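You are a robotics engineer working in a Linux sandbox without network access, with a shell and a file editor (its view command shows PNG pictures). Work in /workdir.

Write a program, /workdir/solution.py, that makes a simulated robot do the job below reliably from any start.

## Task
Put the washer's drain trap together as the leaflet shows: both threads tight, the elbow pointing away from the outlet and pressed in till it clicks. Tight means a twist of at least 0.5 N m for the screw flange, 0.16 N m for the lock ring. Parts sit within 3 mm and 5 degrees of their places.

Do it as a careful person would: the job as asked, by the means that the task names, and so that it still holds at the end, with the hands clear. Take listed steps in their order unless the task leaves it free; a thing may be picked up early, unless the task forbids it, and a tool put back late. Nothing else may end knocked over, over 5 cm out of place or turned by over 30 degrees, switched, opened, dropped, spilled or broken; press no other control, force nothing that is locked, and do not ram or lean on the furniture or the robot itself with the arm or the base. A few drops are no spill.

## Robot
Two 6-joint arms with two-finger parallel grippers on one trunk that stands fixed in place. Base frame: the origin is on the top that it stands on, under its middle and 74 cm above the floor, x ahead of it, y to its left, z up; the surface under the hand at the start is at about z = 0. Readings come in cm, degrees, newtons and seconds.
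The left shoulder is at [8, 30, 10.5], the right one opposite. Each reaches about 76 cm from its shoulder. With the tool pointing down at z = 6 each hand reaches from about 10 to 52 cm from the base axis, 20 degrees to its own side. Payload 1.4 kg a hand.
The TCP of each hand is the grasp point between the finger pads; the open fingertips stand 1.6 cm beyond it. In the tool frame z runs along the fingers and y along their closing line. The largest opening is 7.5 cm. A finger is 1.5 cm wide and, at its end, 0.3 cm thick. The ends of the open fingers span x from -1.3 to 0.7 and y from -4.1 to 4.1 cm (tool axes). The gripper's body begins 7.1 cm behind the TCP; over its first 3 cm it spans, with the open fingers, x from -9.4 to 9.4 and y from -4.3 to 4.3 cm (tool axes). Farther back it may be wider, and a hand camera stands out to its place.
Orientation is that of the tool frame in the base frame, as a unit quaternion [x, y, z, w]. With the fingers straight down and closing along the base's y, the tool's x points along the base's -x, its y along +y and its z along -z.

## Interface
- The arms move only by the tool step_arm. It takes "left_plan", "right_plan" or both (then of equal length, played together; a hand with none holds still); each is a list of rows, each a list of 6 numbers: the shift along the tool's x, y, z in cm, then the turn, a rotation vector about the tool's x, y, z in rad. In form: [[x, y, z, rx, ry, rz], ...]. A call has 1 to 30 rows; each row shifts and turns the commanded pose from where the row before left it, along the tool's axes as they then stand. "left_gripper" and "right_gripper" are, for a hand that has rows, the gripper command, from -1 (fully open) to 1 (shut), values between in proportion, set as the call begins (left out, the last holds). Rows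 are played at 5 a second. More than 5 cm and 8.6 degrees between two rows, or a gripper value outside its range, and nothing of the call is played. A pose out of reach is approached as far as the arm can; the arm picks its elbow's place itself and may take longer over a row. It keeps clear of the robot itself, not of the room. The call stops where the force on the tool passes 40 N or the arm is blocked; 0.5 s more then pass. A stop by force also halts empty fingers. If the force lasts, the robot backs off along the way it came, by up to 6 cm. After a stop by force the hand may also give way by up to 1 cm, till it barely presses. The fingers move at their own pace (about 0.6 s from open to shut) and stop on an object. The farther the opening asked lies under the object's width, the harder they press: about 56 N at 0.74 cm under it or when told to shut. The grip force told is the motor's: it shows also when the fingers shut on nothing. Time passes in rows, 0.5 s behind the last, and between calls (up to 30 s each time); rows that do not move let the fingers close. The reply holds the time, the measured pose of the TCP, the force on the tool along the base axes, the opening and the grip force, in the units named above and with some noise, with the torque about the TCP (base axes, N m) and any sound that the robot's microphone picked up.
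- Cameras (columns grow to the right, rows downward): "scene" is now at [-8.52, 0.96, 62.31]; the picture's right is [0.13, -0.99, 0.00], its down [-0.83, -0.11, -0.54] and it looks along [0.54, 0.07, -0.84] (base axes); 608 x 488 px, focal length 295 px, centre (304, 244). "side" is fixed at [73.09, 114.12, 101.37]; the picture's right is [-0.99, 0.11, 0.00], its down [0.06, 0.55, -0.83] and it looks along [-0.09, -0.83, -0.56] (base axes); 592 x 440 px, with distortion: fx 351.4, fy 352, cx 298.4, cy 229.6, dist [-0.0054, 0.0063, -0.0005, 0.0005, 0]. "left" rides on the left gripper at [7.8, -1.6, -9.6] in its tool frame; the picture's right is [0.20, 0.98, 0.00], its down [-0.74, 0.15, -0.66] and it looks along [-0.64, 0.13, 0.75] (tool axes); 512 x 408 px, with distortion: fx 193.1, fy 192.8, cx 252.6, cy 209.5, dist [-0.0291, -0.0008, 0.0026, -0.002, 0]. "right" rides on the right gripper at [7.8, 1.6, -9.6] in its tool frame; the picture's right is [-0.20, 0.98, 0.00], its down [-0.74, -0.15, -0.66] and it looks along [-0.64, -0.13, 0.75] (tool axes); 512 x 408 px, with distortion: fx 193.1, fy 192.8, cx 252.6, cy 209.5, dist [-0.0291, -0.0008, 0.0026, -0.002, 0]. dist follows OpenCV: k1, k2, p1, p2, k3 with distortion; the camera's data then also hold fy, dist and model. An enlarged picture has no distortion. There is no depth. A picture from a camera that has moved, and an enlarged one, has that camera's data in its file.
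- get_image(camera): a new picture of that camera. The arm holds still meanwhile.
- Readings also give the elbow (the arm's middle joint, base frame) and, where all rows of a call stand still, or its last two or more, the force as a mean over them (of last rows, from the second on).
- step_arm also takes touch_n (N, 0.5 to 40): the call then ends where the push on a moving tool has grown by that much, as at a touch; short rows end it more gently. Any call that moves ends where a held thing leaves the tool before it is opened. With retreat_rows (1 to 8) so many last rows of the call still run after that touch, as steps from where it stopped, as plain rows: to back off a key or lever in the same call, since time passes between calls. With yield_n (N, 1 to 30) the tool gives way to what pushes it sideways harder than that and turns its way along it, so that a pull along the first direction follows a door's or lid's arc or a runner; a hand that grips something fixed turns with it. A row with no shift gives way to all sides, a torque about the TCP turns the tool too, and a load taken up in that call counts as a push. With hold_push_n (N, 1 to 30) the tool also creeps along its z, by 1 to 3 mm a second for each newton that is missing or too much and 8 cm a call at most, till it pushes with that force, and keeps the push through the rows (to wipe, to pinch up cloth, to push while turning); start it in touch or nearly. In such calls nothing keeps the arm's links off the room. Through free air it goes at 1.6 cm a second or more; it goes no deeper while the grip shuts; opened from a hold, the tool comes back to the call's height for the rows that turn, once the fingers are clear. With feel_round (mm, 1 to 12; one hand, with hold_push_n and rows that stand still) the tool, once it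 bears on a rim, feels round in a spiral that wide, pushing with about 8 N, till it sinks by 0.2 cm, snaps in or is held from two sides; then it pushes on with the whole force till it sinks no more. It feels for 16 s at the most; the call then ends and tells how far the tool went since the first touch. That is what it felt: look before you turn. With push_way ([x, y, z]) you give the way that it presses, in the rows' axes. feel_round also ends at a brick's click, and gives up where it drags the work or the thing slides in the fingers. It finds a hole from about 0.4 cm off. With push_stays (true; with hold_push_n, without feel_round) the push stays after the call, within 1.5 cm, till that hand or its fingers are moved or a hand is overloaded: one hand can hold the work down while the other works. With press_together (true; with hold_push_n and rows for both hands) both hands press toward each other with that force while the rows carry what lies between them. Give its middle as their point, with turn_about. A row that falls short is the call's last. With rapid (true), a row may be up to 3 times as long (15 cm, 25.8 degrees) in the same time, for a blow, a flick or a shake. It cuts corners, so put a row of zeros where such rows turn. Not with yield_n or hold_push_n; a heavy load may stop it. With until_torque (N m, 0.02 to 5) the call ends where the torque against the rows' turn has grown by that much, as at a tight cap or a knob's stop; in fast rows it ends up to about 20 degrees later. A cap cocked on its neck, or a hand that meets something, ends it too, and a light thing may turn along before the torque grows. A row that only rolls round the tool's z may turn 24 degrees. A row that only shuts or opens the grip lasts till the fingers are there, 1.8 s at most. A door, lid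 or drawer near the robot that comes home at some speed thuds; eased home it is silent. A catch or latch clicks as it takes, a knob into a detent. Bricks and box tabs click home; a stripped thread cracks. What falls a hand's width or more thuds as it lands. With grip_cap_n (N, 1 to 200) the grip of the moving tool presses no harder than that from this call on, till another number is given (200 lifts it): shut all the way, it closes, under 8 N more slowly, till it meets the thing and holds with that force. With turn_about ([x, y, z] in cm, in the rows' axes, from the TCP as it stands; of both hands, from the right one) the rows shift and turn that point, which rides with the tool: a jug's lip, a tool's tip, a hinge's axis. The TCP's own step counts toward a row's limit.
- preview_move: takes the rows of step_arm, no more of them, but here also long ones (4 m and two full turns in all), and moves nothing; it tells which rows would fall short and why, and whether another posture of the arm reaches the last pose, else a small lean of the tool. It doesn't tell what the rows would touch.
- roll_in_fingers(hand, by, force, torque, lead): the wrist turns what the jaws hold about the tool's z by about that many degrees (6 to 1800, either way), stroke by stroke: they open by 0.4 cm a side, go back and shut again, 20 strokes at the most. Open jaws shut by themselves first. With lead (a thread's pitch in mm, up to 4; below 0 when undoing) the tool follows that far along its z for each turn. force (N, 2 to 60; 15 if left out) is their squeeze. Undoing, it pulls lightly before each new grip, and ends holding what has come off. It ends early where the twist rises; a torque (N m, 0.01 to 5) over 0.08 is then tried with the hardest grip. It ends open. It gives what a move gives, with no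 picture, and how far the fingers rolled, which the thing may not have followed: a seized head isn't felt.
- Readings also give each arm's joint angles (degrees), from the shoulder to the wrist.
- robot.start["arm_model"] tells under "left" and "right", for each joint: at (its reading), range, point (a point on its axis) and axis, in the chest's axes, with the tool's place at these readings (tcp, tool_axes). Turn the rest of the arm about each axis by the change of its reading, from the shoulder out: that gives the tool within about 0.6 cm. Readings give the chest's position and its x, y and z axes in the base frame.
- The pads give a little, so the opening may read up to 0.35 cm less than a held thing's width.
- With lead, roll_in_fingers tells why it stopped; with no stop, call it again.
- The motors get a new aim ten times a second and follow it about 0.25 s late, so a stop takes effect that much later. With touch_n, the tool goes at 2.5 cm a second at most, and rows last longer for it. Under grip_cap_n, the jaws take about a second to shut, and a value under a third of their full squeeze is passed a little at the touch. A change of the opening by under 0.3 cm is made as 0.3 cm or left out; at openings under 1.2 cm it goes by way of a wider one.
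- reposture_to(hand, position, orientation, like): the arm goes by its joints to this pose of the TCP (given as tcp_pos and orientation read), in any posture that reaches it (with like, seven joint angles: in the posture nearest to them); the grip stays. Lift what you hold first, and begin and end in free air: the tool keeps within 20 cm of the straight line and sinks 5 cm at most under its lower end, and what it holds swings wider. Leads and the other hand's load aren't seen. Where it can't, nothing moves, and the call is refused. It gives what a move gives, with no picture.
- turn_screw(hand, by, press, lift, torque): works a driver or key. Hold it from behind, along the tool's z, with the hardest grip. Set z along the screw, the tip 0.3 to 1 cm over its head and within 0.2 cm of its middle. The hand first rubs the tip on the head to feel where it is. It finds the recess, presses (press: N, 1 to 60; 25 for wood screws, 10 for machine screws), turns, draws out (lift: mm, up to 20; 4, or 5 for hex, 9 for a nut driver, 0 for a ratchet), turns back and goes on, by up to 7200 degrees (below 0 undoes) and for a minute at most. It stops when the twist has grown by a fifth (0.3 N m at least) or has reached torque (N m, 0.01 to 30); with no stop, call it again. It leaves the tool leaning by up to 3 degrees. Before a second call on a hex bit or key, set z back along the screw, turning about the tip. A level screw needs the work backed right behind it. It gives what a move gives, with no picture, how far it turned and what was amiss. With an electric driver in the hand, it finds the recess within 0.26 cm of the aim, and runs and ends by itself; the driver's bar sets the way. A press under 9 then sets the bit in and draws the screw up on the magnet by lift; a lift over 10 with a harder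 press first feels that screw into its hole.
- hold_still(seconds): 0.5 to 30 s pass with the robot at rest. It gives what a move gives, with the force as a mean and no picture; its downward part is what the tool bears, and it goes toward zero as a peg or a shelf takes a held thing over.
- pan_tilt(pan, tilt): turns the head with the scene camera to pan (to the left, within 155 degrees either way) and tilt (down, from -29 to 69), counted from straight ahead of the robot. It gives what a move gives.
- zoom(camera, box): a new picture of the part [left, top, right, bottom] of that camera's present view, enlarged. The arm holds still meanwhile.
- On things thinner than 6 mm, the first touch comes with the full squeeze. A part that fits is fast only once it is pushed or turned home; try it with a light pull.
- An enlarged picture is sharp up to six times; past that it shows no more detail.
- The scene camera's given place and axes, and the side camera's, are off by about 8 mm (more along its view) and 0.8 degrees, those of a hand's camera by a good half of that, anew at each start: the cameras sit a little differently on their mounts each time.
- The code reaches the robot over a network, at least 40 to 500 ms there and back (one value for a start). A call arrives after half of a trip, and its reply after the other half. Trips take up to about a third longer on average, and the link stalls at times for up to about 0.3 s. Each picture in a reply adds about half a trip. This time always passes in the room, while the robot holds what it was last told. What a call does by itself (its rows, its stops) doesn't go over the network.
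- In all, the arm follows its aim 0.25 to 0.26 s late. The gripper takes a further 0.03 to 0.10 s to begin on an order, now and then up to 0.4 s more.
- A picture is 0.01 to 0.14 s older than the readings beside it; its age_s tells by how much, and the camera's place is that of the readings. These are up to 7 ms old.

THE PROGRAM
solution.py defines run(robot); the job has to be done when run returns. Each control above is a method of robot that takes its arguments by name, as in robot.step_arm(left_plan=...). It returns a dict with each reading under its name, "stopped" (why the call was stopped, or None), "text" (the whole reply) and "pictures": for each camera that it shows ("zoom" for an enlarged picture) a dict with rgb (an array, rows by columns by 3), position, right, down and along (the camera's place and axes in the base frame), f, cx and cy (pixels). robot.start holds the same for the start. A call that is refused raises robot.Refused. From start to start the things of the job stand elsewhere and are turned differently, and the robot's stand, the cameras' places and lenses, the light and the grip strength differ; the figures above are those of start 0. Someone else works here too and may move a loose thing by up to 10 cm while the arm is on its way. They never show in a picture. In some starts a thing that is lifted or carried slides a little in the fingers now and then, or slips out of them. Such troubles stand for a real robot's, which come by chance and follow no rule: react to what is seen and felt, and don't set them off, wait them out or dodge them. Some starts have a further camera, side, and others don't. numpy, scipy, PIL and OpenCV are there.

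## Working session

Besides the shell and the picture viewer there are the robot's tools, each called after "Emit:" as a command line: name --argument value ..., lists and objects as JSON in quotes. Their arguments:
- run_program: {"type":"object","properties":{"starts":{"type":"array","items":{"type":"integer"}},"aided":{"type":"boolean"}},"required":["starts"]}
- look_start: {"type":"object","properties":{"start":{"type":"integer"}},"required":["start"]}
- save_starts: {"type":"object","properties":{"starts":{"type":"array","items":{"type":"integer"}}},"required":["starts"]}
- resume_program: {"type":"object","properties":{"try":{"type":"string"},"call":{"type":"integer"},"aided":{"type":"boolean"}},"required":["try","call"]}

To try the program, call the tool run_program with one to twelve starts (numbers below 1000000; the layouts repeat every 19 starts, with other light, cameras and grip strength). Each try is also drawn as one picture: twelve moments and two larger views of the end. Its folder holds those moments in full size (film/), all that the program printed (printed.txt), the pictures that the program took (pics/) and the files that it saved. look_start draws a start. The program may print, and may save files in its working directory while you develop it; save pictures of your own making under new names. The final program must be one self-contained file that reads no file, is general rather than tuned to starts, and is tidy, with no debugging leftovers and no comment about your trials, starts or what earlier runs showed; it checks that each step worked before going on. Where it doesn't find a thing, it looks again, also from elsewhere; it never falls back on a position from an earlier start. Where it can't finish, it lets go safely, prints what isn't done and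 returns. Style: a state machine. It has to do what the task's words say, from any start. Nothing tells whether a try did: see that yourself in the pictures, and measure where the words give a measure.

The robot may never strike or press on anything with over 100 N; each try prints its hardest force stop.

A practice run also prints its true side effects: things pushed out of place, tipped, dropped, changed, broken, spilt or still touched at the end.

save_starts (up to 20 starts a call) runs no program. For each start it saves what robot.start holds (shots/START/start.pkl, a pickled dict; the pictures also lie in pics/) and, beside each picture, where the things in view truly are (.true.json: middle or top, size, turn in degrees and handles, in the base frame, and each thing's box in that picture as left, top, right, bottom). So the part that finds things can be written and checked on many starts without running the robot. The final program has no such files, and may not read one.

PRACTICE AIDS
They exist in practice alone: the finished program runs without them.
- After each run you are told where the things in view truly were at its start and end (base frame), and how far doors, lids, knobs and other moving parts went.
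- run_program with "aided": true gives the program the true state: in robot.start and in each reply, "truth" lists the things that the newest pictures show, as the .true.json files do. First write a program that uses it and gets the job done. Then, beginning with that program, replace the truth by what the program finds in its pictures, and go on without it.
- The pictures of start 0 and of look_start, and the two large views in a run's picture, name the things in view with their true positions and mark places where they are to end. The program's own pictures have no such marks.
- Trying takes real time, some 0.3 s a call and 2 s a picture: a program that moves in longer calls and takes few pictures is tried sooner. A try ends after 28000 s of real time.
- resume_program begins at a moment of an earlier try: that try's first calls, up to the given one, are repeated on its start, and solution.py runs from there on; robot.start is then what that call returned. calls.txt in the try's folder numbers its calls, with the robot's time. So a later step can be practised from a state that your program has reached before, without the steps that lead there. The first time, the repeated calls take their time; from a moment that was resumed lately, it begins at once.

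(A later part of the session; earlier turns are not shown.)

View /workdir/tmp/m.png

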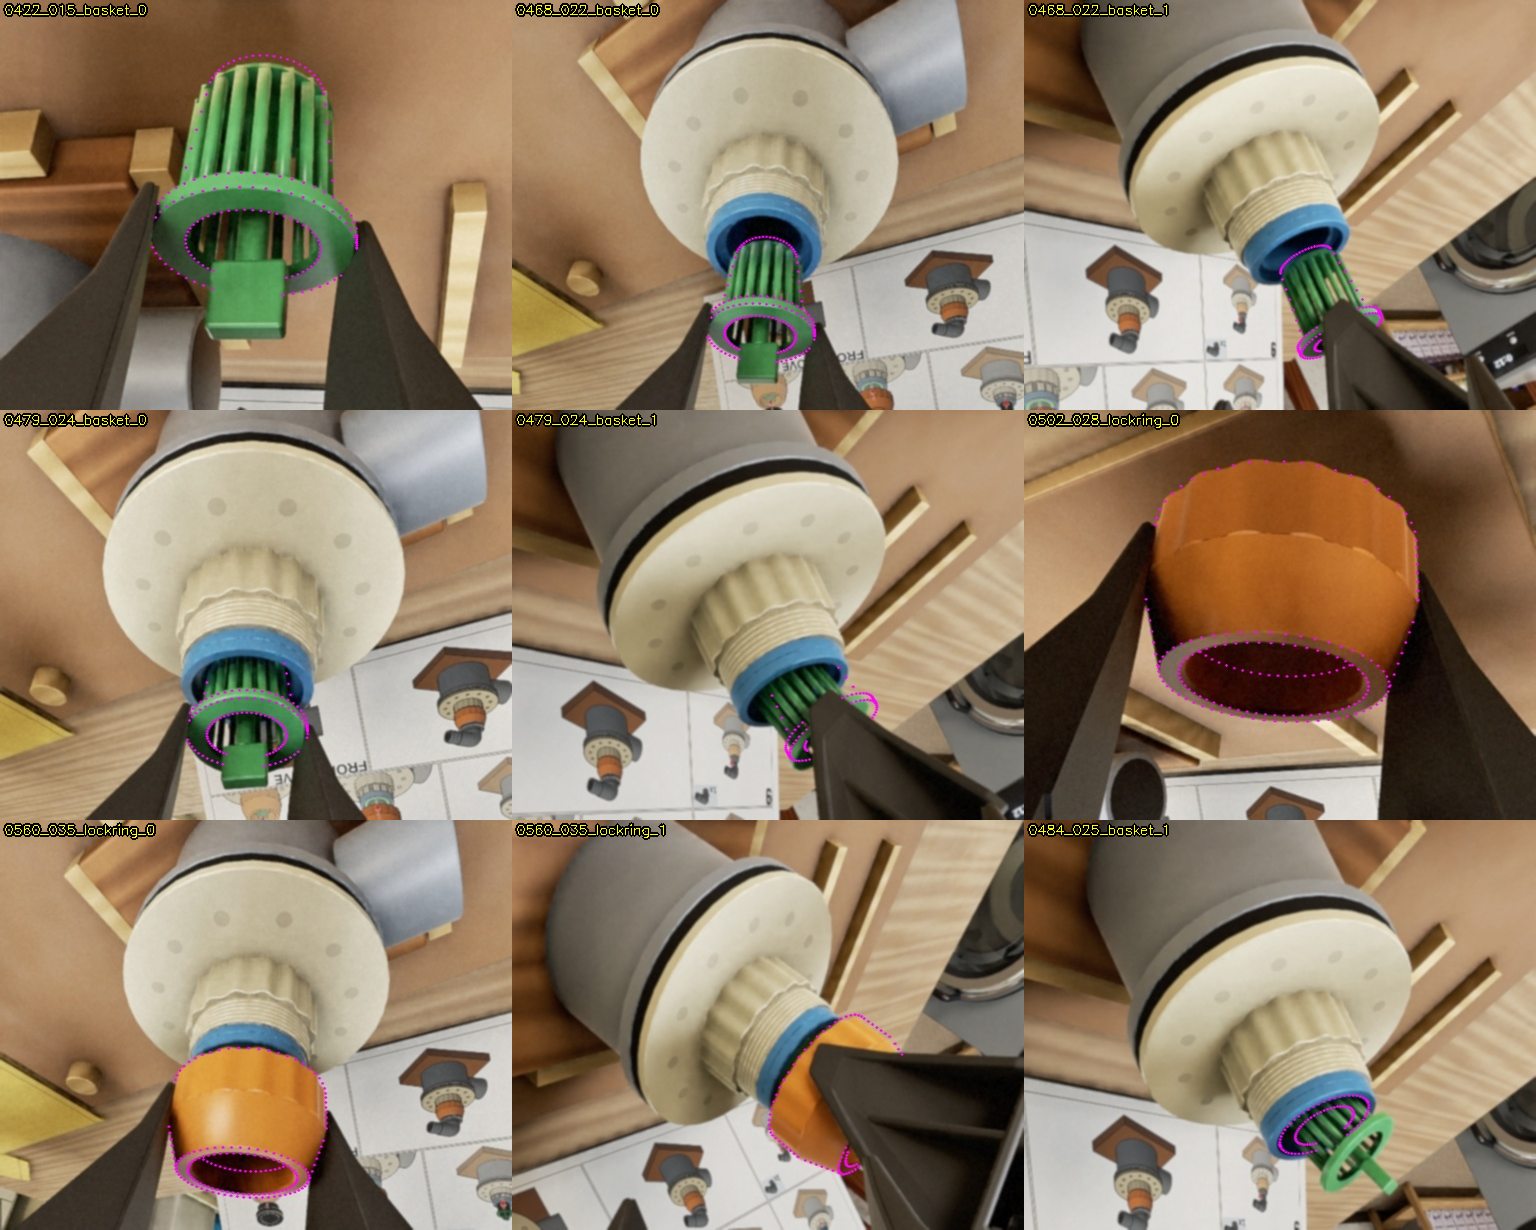

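```bash
cd /workdir; wc -l lib/*.py; ls
```

```text
  113 lib/a_geom.py
  192 lib/b_solids.py
  227 lib/c_vision.py
  125 lib/d_things.py
  248 lib/e_arm.py
  342 lib/f_scene.py
  188 lib/g_hands.py
  171 lib/h_job.py
 1606 total
__pycache__
dev.py
harness.py
lib
mont.py
pics
plot.py
rec.py
runs
shots
show.sh
solution.py
src
start0
tmp
```

```bash
cd /workdir; cat lib/a_geom.py lib/b_solids.py lib/d_things.py
```

```text
from dataclasses import dataclass

import cv2
import numpy as np
from numpy.lib.stride_tricks import sliding_window_view
from scipy.optimize import least_squares
from scipy.spatial import ConvexHull
from scipy.spatial.transform import Rotation

# Lengths are in cm, angles in rad, poses are 4 x 4 matrices.
DEG = np.pi / 180
X, Y, Z = np.eye(3)


# ---------------------------------------------------------------------------------------------------------- geometry

def norm(v):
    return np.linalg.norm(v, axis=-1)


def unit(v):
    v = np.asarray(v, float)
    return v / np.maximum(norm(v), 1e-12)[..., None]


def rot(vector):
    return Rotation.from_rotvec(vector).as_matrix()


def turn(axis, angle):
    """Rotation(s) about axis 0, 1 or 2."""
    angle = np.asarray(angle, float)
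    i, j = (axis + 1) % 3, (axis + 2) % 3
    R = np.zeros(angle.shape + (3, 3))
    R[..., axis, axis] = 1
    R[..., i, i] = R[..., j, j] = np.cos(angle)
    R[..., j, i] = np.sin(angle)
    R[..., i, j] = -np.sin(angle)
    return R


def pose(R=np.eye(3), p=(0, 0, 0)):
    T = np.zeros(np.broadcast_shapes(R.shape[:-2], np.shape(p)[:-1]) + (4, 4))
    T[..., :3, :3], T[..., :3, 3], T[..., 3, 3] = R, p, 1
    return T


def shift(x=0., y=0., z=0.):
    return pose(p=np.stack(np.broadcast_arrays(x, y, z), -1))


def spin(angle):
    return pose(turn(2, angle))


def inv(T):
    return np.linalg.inv(T)


def apply(T, points):
    """Points moved by a pose; a stack of poses gives a stack of results."""
    moved = np.asarray(points) @ np.swapaxes(T[..., :3, :3], -1, -2)
    return moved + (T[..., None, :3, 3] if np.ndim(points) > 1 else T[..., :3, 3])


def nudge(T, twist, pivot):
    """The pose shifted by twist[:3] and turned by twist[3:] about a point of the outer frame."""
    R = rot(twist[3:])
    return pose(R, pivot + twist[:3] - R @ pivot) @ T


def twist_to(A, B, pivot):
    """The twist that nudges pose A to pose B."""
    M = B @ inv(A)
    return np.concatenate([apply(M, pivot) - pivot, Rotation.from_matrix(M[..., :3, :3]).as_rotvec()], -1)


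def from_twist(twist):
    return pose(rot(twist[3:]), twist[:3])


def between(A, B, count, pivot):
    """Poses from just after A to B; the pivot, a point that rides along, goes straight."""
    about = apply(A, pivot)
    twist = twist_to(A, B, about)
    return np.array([nudge(A, twist * (k + 1) / count, about) for k in range(count)])


def spread(shifts, turns, axes=np.eye(3)):
    """Covariance of a twist from its deviations along and about the given axes."""
    R = np.kron(np.eye(2), axes)
    return R @ np.diag(np.r_[np.ones(3) * shifts, np.ones(3) * turns] ** 2) @ R.T


def tilt_of(T):
    return np.arccos(np.clip(T[2, 2], -1, 1))


def heading_of(v):
    return np.arctan2(v[..., 1], v[..., 0])


def wrap(angle):
    return (angle + np.pi) % (2 * np.pi) - np.pi


def levelled(T):
    """The rotation of a pose, tipped the shortest way until its z is upright."""
    return rot(unit(np.cross(T[:3, 2], Z)) * tilt_of(T)) @ T[:3, :3]


def midpoints(count):
    return (np.arange(count) + .5) / count
from a_geom import *


# ------------------------------------------------------------------------------------------------------------ solids
# Each solid gives edges(eye): points, tangents, normals and weights of the lines that show in a picture;
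# hits(eye, points): the share of the way to each point at which a ray meets it; gap(points): signed distances;
# and skin: points on its surface.

class Lathe:
    """A turned body. Profile rows are (r, z, mark); a corner with a negative mark shows only as a contour."""

    def __init__(self, profile):
        profile = np.array(profile, float)
        self.a, self.b, self.mark = profile[:, :2], np.roll(profile[:, :2], -1, 0), profile[:, 2]
        self.normal = unit(self.b - self.a)[:, ::-1] * [1, -1]
        self.length = norm(self.b - self.a)
        section = [a + t * (b - a) for a, b, n in zip(self.a, self.b, self.length)
                   for t in np.arange(0, 1, 1 / np.ceil(n / 1.2))]
        self.skin = self.revolve(np.array(section), 20)

    @staticmethod
    def revolve(section, count):
        return (turn(2, midpoints(count) * 2 * np.pi)[:, :, ::2] @ section.T).transpose(2, 0, 1).reshape(-1, 3)

    def circles(self, eye):
        count, marked = 56, self.mark != 0
        after, before = self.normal[marked], np.roll(self.normal, 1, 0)[marked]
        points = self.revolve(self.a[marked], count)
        faces = [((eye - points) * self.revolve(n, count)).sum(1) > 0 for n in (after, before)]
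        mark = np.repeat(self.mark[marked], count)
        weights = np.where(faces[0] != faces[1], np.abs(mark), np.maximum(mark, 0) * faces[0])
        return (points, unit(np.cross(Z, points)), self.revolve(unit(after + before), count),
                weights * 2 * np.pi * norm(points[:, :2]) / count)

    def flanks(self, eye, side):
        count, outer = 7, self.normal[:, 0] > .3
        at = (self.a[outer, None] + midpoints(count)[:, None] * (self.b - self.a)[outer, None]).reshape(-1, 2)
        n = np.repeat(self.normal[outer], count, 0)
        cos = (at[:, 0] - n[:, 1] * (eye[2] - at[:, 1]) / n[:, 0]) / max(norm(eye[:2]), 1e-6)
        out = turn(2, heading_of(eye) + side * np.arccos(np.clip(cos, -1, 1)))[:, :, 0]
        return (at[:, :1] * out + at[:, 1:] * Z, n[:, :1] * Z - n[:, 1:] * out, n[:, :1] * out + n[:, 1:] * Z,
                np.repeat(self.length[outer] / count, count) * (np.abs(cos) < 1))

    def edges(self, eye):
        return join([self.circles(eye), self.flanks(eye, 1), self.flanks(eye, -1)])

    def hits(self, eye, points):
        ray = points - eye
        (r0, z0), (dr, dz) = self.a.T, (self.b - self.a).T
        dz = np.where(np.abs(dz) < 1e-3, 1e-3, dz)
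        radius, growth = r0 + dr / dz * (eye[2] - z0), ray[:, 2:] * dr / dz
        a = (ray[:, :2] ** 2).sum(1)[:, None] - growth ** 2 + 1e-12
        b = (ray[:, :2] @ eye[:2])[:, None] - radius * growth
        square = b * b - a * (eye[:2] @ eye[:2] - radius ** 2)
        t = (-b + np.array([-1, 1])[:, None, None] * np.sqrt(np.abs(square))) / a
        along = (eye[2] + t * ray[:, 2:] - z0) / dz
        return np.where((square > 0) & (along >= 0) & (along <= 1) & (t > 0), t, np.inf).min((0, 2))

    def gap(self, points):
        p, side = np.c_[norm(points[:, :2]), points[:, 2]][:, None] - self.a, self.b - self.a
        t = np.clip((p * side).sum(2) / self.length ** 2, 0, 1)
        crossed = ((p[..., 1] > 0) != (p[..., 1] > side[:, 1])) & ((p * self.normal).sum(2) * side[:, 1] < 0)
        return norm(p - t[..., None] * side).min(1) * np.where(crossed.sum(1) % 2, -1, 1)


class Hull:
    """A convex body; lines are pairs of corners whose edge shows."""

    def __init__(self, corners, lines=(), mark=1.):
        self.skin = np.array(corners, float)
        self.planes = np.unique(ConvexHull(self.skin).equations.round(6), axis=0)
        points, tangents, weights = [np.zeros((0, 3))], [np.zeros((0, 3))], [[]]
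        for a, b in (self.skin[list(line)] for line in lines):
            count = int(np.clip(norm(b - a) * 2, 10, 40))
            points.append(a + midpoints(count)[:, None] * (b - a))
            tangents.append(np.tile(unit(b - a), (count, 1)))
            weights.append(np.full(count, mark * norm(b - a) / count))
        points = np.concatenate(points)
        normals = unit((self.heights(points) > -.02) @ self.planes[:, :3])
        self.lines = points, np.concatenate(tangents), normals, np.concatenate(weights)

    def heights(self, points):
        return points @ self.planes[:, :3].T + self.planes[:, 3]

    def edges(self, eye):
        return self.lines

    def hits(self, eye, points):
        rate = (points - eye) @ self.planes[:, :3].T + 1e-12
        t = -self.heights(eye) / rate
        near, far = np.where(rate < 0, t, -np.inf).max(1), np.where(rate > 0, t, np.inf).min(1)
        return np.where((near < far) & (near > 0), near, np.inf)

    def gap(self, points):
        return self.heights(points).max(1)


def block(xs, ys, zs, mark=0.):
    """A box whose top edges show."""
    corners = [(x, y, z) for z in zs for y in ys for x in xs]
    return Hull(corners, [(4, 5), (5, 7), (7, 6), (6, 4)] if mark else (), mark)


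class Bend:
    """A quarter turn of round tube about a centre, from direction u to direction v."""

    def __init__(self, centre, u, v, radius, tube):
        angle = midpoints(12)[:, None] * np.pi / 2
        self.out, self.tangent = np.cos(angle) * u + np.sin(angle) * v, np.cos(angle) * v - np.sin(angle) * u
        self.spine, self.radius, self.tube = centre + radius * self.out, radius, tube
        across = np.cross(u, v)
        self.skin = np.concatenate([self.spine + tube * (np.cos(a) * self.out + np.sin(a) * across)
                                    for a in np.arange(-2, 3) * np.pi / 4])

    def edges(self, eye):
        sight = eye - self.spine
        sight -= self.tangent * (sight * self.tangent).sum(1)[:, None]
        cos, sight = np.minimum(self.tube / norm(sight), 1)[:, None], unit(sight)
        lines = []
        for side in (1, -1):
            n = cos * sight + side * np.sqrt(1 - cos ** 2) * np.cross(self.tangent, sight)
            length = np.maximum(self.radius + self.tube * (n * self.out).sum(1), 0) * np.pi / 2 / len(n)
            lines.append((self.spine + self.tube * n, self.tangent, n, length))
        return join(lines)

    def hits(self, eye, points):
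        centres, ray = self.spine - eye, points - eye
        a, b = (ray * ray).sum(1)[:, None], ray @ centres.T
        square = b * b - a * ((centres ** 2).sum(1) - self.tube ** 2)
        return np.where((square > 0) & (b > 0), (b - np.sqrt(np.abs(square))) / a, np.inf).min(1)

    def gap(self, points):
        return norm(points[:, None] - self.spine).min(1) - self.tube


class Placed:
    """A solid or a shape at a pose."""

    def __init__(self, shape, place):
        self.shape, self.place, self.back, self.skin = shape, place, inv(place), apply(place, shape.skin)

    def edges(self, eye):
        points, tangents, normals, weights = self.shape.edges(apply(self.back, eye))
        R = self.place[:3, :3]
        return apply(self.place, points), tangents @ R.T, normals @ R.T, weights

    def hits(self, eye, points):
        return self.shape.hits(apply(self.back, eye), apply(self.back, points))

    def gap(self, points):
        return self.shape.gap(apply(self.back, points))


def join(pieces):
    return [np.concatenate(column) for column in zip(*pieces)]


def bounding_ball(points):
    centre = (points.min(0) + points.max(0)) / 2
    return centre, norm(points - centre).max() * 1.02


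class Shape:
    """Solids that move as one. The tint names its colour; of a plain shape only the contour shows."""

    def __init__(self, *solids, tint=None, plain=False):
        self.solids, self.tint, self.plain = solids, tint, plain
        self.balls = [bounding_ball(solid.skin) for solid in solids]
        self.skin = np.concatenate([solid.skin for solid in solids])
        self.centre, self.radius = bounding_ball(self.skin)

    def edges(self, eye):
        return join([solid.edges(eye) for solid in self.solids])

    def hits(self, eye, points):
        rays, first = unit(points - eye), np.full(len(points), np.inf)
        for solid, (centre, radius) in zip(self.solids, self.balls):
            near = (rays @ (centre - eye)) ** 2 > norm(centre - eye) ** 2 - radius ** 2
            if near.any():
                first[near] = np.minimum(first[near], solid.hits(eye, points[near]))
        return first

    def gap(self, points, within=7.):
        """Distances to the shape; those above `within` are only lower bounds."""
        least = np.full(len(points), np.inf)
        for solid, (centre, radius) in zip(self.solids, self.balls):
            gap = norm(points - centre) - radius
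            near = gap < np.minimum(least, within)
            if near.any():
                gap[near] = solid.gap(points[near])
            least = np.minimum(least, gap)
        return least
from c_vision import *


# ------------------------------------------------------------------------------------------------------------ things
# The station's frame has its origin on the table under the pot's axis and its y along the outlet.

BOARD_TOP = .9
BOARD_X, BOARD_Y = (-15.5, 11.5), (-30., 30.)
ELBOW_PEG = (-12., -5., 2.9)


def post(x, y, radius, top, mark=1.):
    return Placed(Lathe([(0, 0, 0), (radius, 0, 0), (radius, top, mark), (0, top, 0)]), shift(x, y))


def both_sides(a, b):
    return (a, b), (-b, -a)


POT = [Lathe([(0, 2.93, 0), (4.83, 2.93, 1), (4.83, 9.25, 0), (5.7, 9.25, 1), (5.7, 9.8, 1), (4.7, 9.8, .5),
              (4.7, 10.1, 1), (4.43, 10.1, 1), (4.43, 3.3, 0), (0, 3.3, 0)]),
       Placed(Lathe([(0, 4.6, 0), (2.4, 4.6, 0), (2.4, 8.6, 1), (0, 8.6, 0)]), pose(turn(0, -90 * DEG), (0, 0, 6.5)))]
STATION = Shape(*POT,
                block(BOARD_X, BOARD_Y, (0, BOARD_TOP), .5),
                block((-6.5, 6.5), (-7.5, 7.5), (0, 2.9), .5),
                *[block((-6.5, 6.5), ys, (0, 2.8), 1) for ys in both_sides(7.55, 8.7)],
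                *[block(xs, (-5, 5), (0, 2.8), 1) for xs in both_sides(6.55, 7.7)],
                *[block((-3, 10), np.add(ys, 21), (0, 2.1), 1) for ys in both_sides(3, 4.1)],
                post(*ELBOW_PEG[:2], 1., ELBOW_PEG[2]), post(6.5, -24.5, 1.58, 2.9))


class Grip:
    """A round stretch that the fingers may take across its axis, the z of `frame`. The fingertips reach `depth` past
    the frame's origin and like to lean by `pitch` from the axis; a wall that is pinched lies `aside` of it."""

    def __init__(self, frame, width, depth, pitch=22, aside=0., step=10):
        self.frame, self.width, self.aside = frame, width, aside
        self.centre = np.array([.07 - .44 * depth, 0, 1.57 - depth])
        headings, pitches = np.meshgrid(np.arange(0, 360, step), pitch + np.arange(-30, 71, 5))
        self.costs = np.abs(pitches.ravel() - pitch) / 10
        self.tools = self.tool(headings.ravel() * DEG, pitches.ravel() * DEG)

    def tool(self, heading, pitch):
        return self.frame @ spin(heading) @ shift(y=self.aside) @ pose(turn(1, np.pi - pitch)) @ pose(p=-self.centre)


class Part(Shape):
    """A part of the trap. Its frame is upright when it is built in, with the origin under its axis."""

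    def __init__(self, name, *solids, rests, grips, force, heights, match=.42, twist=0., **looks):
        super().__init__(*solids, **looks)
        self.name, self.grips, self.force = name, grips, force
        self.entry, self.release, self.seat = heights   # at which it meets the others, is let go, is home
        self.twist = twist                              # N m to which its thread is drawn up
        self.match = match                              # the least score at which it counts as seen
        self.rests = np.array(rests) * DEG              # the tilts at which it lies on a flat top

    def turns(self, rest, step, leans=(0,)):
        """The ways it may lie at one of its rests, `step` apart in heading and leaning on something as told."""
        turns = []
        for lean in np.array(leans) * DEG:
            ways = np.arange(0, 2 * np.pi, 1.05 if self is ELBOW else np.pi if np.sin(rest) > .1 else 9) if lean else [0]
            for R in (rot(lean * turn(2, way)[:, 0]) @ turn(0, rest) for way in ways):
                same = self is not ELBOW and abs(R[2, 2]) > .999
                turns += list(turn(2, np.arange(0, 2 * np.pi, 9 if same else step)) @ R)
        return turns


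CUP = Part('cup',
           Lathe([(0, 0, 0), (2.69, 0, -.6), (2.9, .29, -.6), (2.9, 5.55, -1), (2.85, 5.6, 1), (2.58, 5.6, 1),
                  (2.58, .3, 0), (0, .3, 0)]),
           tint='white', rests=(0, 90, 180), grips=[Grip(shift(z=5.), 5.8, .6)], force=15, heights=(10.1, 3.5, 3.5))
GASKET = Part('gasket',
              Lathe([(4.96, 0, -1), (5.63, 0, -1), (5.7, .07, -1), (5.7, .53, -1), (5.63, .6, -1), (4.96, .6, -1),
                     (4.89, .53, -1), (4.89, .07, -1)]),
              tint='black', plain=True, rests=(0,), force=20, heights=(10.1, 10.2, 9.7),
              grips=[Grip(shift(z=.45), .8, .2, 10, aside) for aside in (5.3, -5.3)])
FLANGE = Part('flange',
              Lathe([(2.01, 0, 0), (4.3, 0, .6), (4.3, 1.25, 0), (5.8, 1.25, 1), (5.8, 1.56, -1), (5.72, 1.64, 1),
                     (2.77, 1.64, 0), (2.77, 3.6, 0), (2.49, 3.6, 0), (2.49, 4.7, -1), (2.39, 4.8, 1), (2.01, 4.8, 1)]),
              tint='cream', match=.33, rests=(0, 180, 136), grips=[Grip(shift(z=3.), 5.5, .6)], force=40,
              twist=.75, heights=(10.1, 9.5, 9.1))
PIPE = Part('pipe',
            Lathe([(1.62, 0, 0), (1.87, 0, -.6), (1.97, .1, -.6), (1.97, 8.57, 0), (2.4, 8.57, 1), (2.4, 9.34, -1),
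                   (2.34, 9.4, 1), (2.04, 9.4, 1), (2.04, 9.06, 0), (1.75, 9.06, -1), (1.62, 8.85, 1)]),
            tint='blue', rests=(0, 87, 180), grips=[Grip(shift(z=9.), 4.8, .45)], force=20, heights=(13.9, 5.6, 5.35))
BASKET = Part('basket',
              Lathe([(0, 0, 0), (1.24, 0, .6), (1.6, 3.4, 0), (1.95, 3.4, 1), (1.95, 3.7, 1), (1.28, 3.7, 1),
                     (1.28, .3, 0), (0, .3, 0)]),
              block((-.5, .5), (-.5, .5), (.3, 5.3)),
              tint='green', rests=(0, 79, 135), grips=[Grip(shift(z=3.55), 3.9, .35)], force=12,
              heights=(14.8, 12., 11.))
RING = Part('lock ring',
            Lathe([(2.5, 0, 0), (2.97, .08, -.4), (2.97, 1.64, 0), (2.94, 1.64, 0), (2.36, 3.4, 1), (1.95, 3.4, 1),
                   (1.95, 2.4, .5), (2.5, 2.4, 0)]),
            tint='orange', rests=(0, 90, 180), grips=[Grip(shift(z=1.2), 5.9, .5)], force=25,
            twist=.22, heights=(14.75, 12.8, 12.4))
BUSH = Part('bush',
            Lathe([(1.48, 0, -.5), (1.71, 0, -.6), (1.81, .1, -.6), (1.81, 1.45, 0), (2.3, 1.45, -1), (2.3, 2.12, -1),
                   (2.22, 2.2, 1), (1.65, 2.2, -1), (1.48, 2., 1)]),
            tint='black', rests=(0, 71, 180), grips=[Grip(shift(z=1.9), 4.6, .3)], force=12,
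            heights=(16.2, 15., 14.75))
HOSE_LEG = pose(turn(1, 90 * DEG), (0, 0, 4.54))
ELBOW = Part('elbow',
             Lathe([(1.1, 0, 1), (1.34, 0, -1), (1.44, .1, -1), (1.44, 2, 0), (1.8, 2, 1), (1.8, 2.53, 1),
                    (1.56, 2.53, 0), (1.56, 3.3, 0), (1.1, 3.3, 0)]),
             Bend((1.24, 0, 3.3), -X, Z, 1.24, 1.56),
             Placed(Lathe([(1.15, 1.24, 0), (1.56, 1.24, 0), (1.56, 3.8, 0), (1.55, 3.8, 0), (1.42, 4.6, 0),
                           (1.55, 4.6, .7), (1.42, 5.3, 0), (1.55, 5.3, .7), (1.42, 6, 1), (1.15, 6, 1)]), HOSE_LEG),
             tint='grey', match=.3, rests=(0, 97, -97), force=40, heights=(16.95, 14.95, 14.95),
             grips=[Grip(shift(.5, 0, 4.1), 3.12, .9, step=180), Grip(HOSE_LEG @ shift(z=3.2), 3.12, .55, 80, step=5)])
PARTS = [CUP, GASKET, FLANGE, PIPE, BASKET, RING, BUSH, ELBOW]


def hand_shape(width):
    """The gripper in the tool's frame. Of the fingers the contour shows; the rest only hides things."""
    tip = [(.68, 0, 1.57), (.68, .28, 1.57), (-.55, 0, 1.57), (-.55, .28, 1.57)]
    knee = [(.67, .76, -1.08), (.67, .08, -1.08), (-2.9, .76, -1.08), (-2.9, .1, -1.08)]
    root = [(.69, 2.19, -4.57), (.58, .21, -4.57), (-5.29, .24, -3.8), (-5.29, 2.19, -4.57),
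            (.69, 2.29, -7.1), (.58, .21, -7.1), (-6.5, 2.19, -7.1), (-6.5, .21, -7.1)]
    pieces = [(tip + knee, [(0, 1), (0, 2), (1, 4), (0, 5), (2, 7), (1, 3)]), (knee + root, [(0, 4), (1, 5), (3, 6)])]
    fingers = [Hull((np.array(corners) + Y * width / 2) * [1, side, 1], lines)
               for corners, lines in pieces for side in (1, -1)]
    return Shape(*fingers, block((-9.4, -.6), (-width / 2 - 2, width / 2 + 2), (-8.4, -5.5)),
                 block((-9.4, 1), (-4.6, 4.6), (-8.4, -6.9)), block((-7.4, -1.4), (-3, 3), (-20, -8)), plain=True)
```

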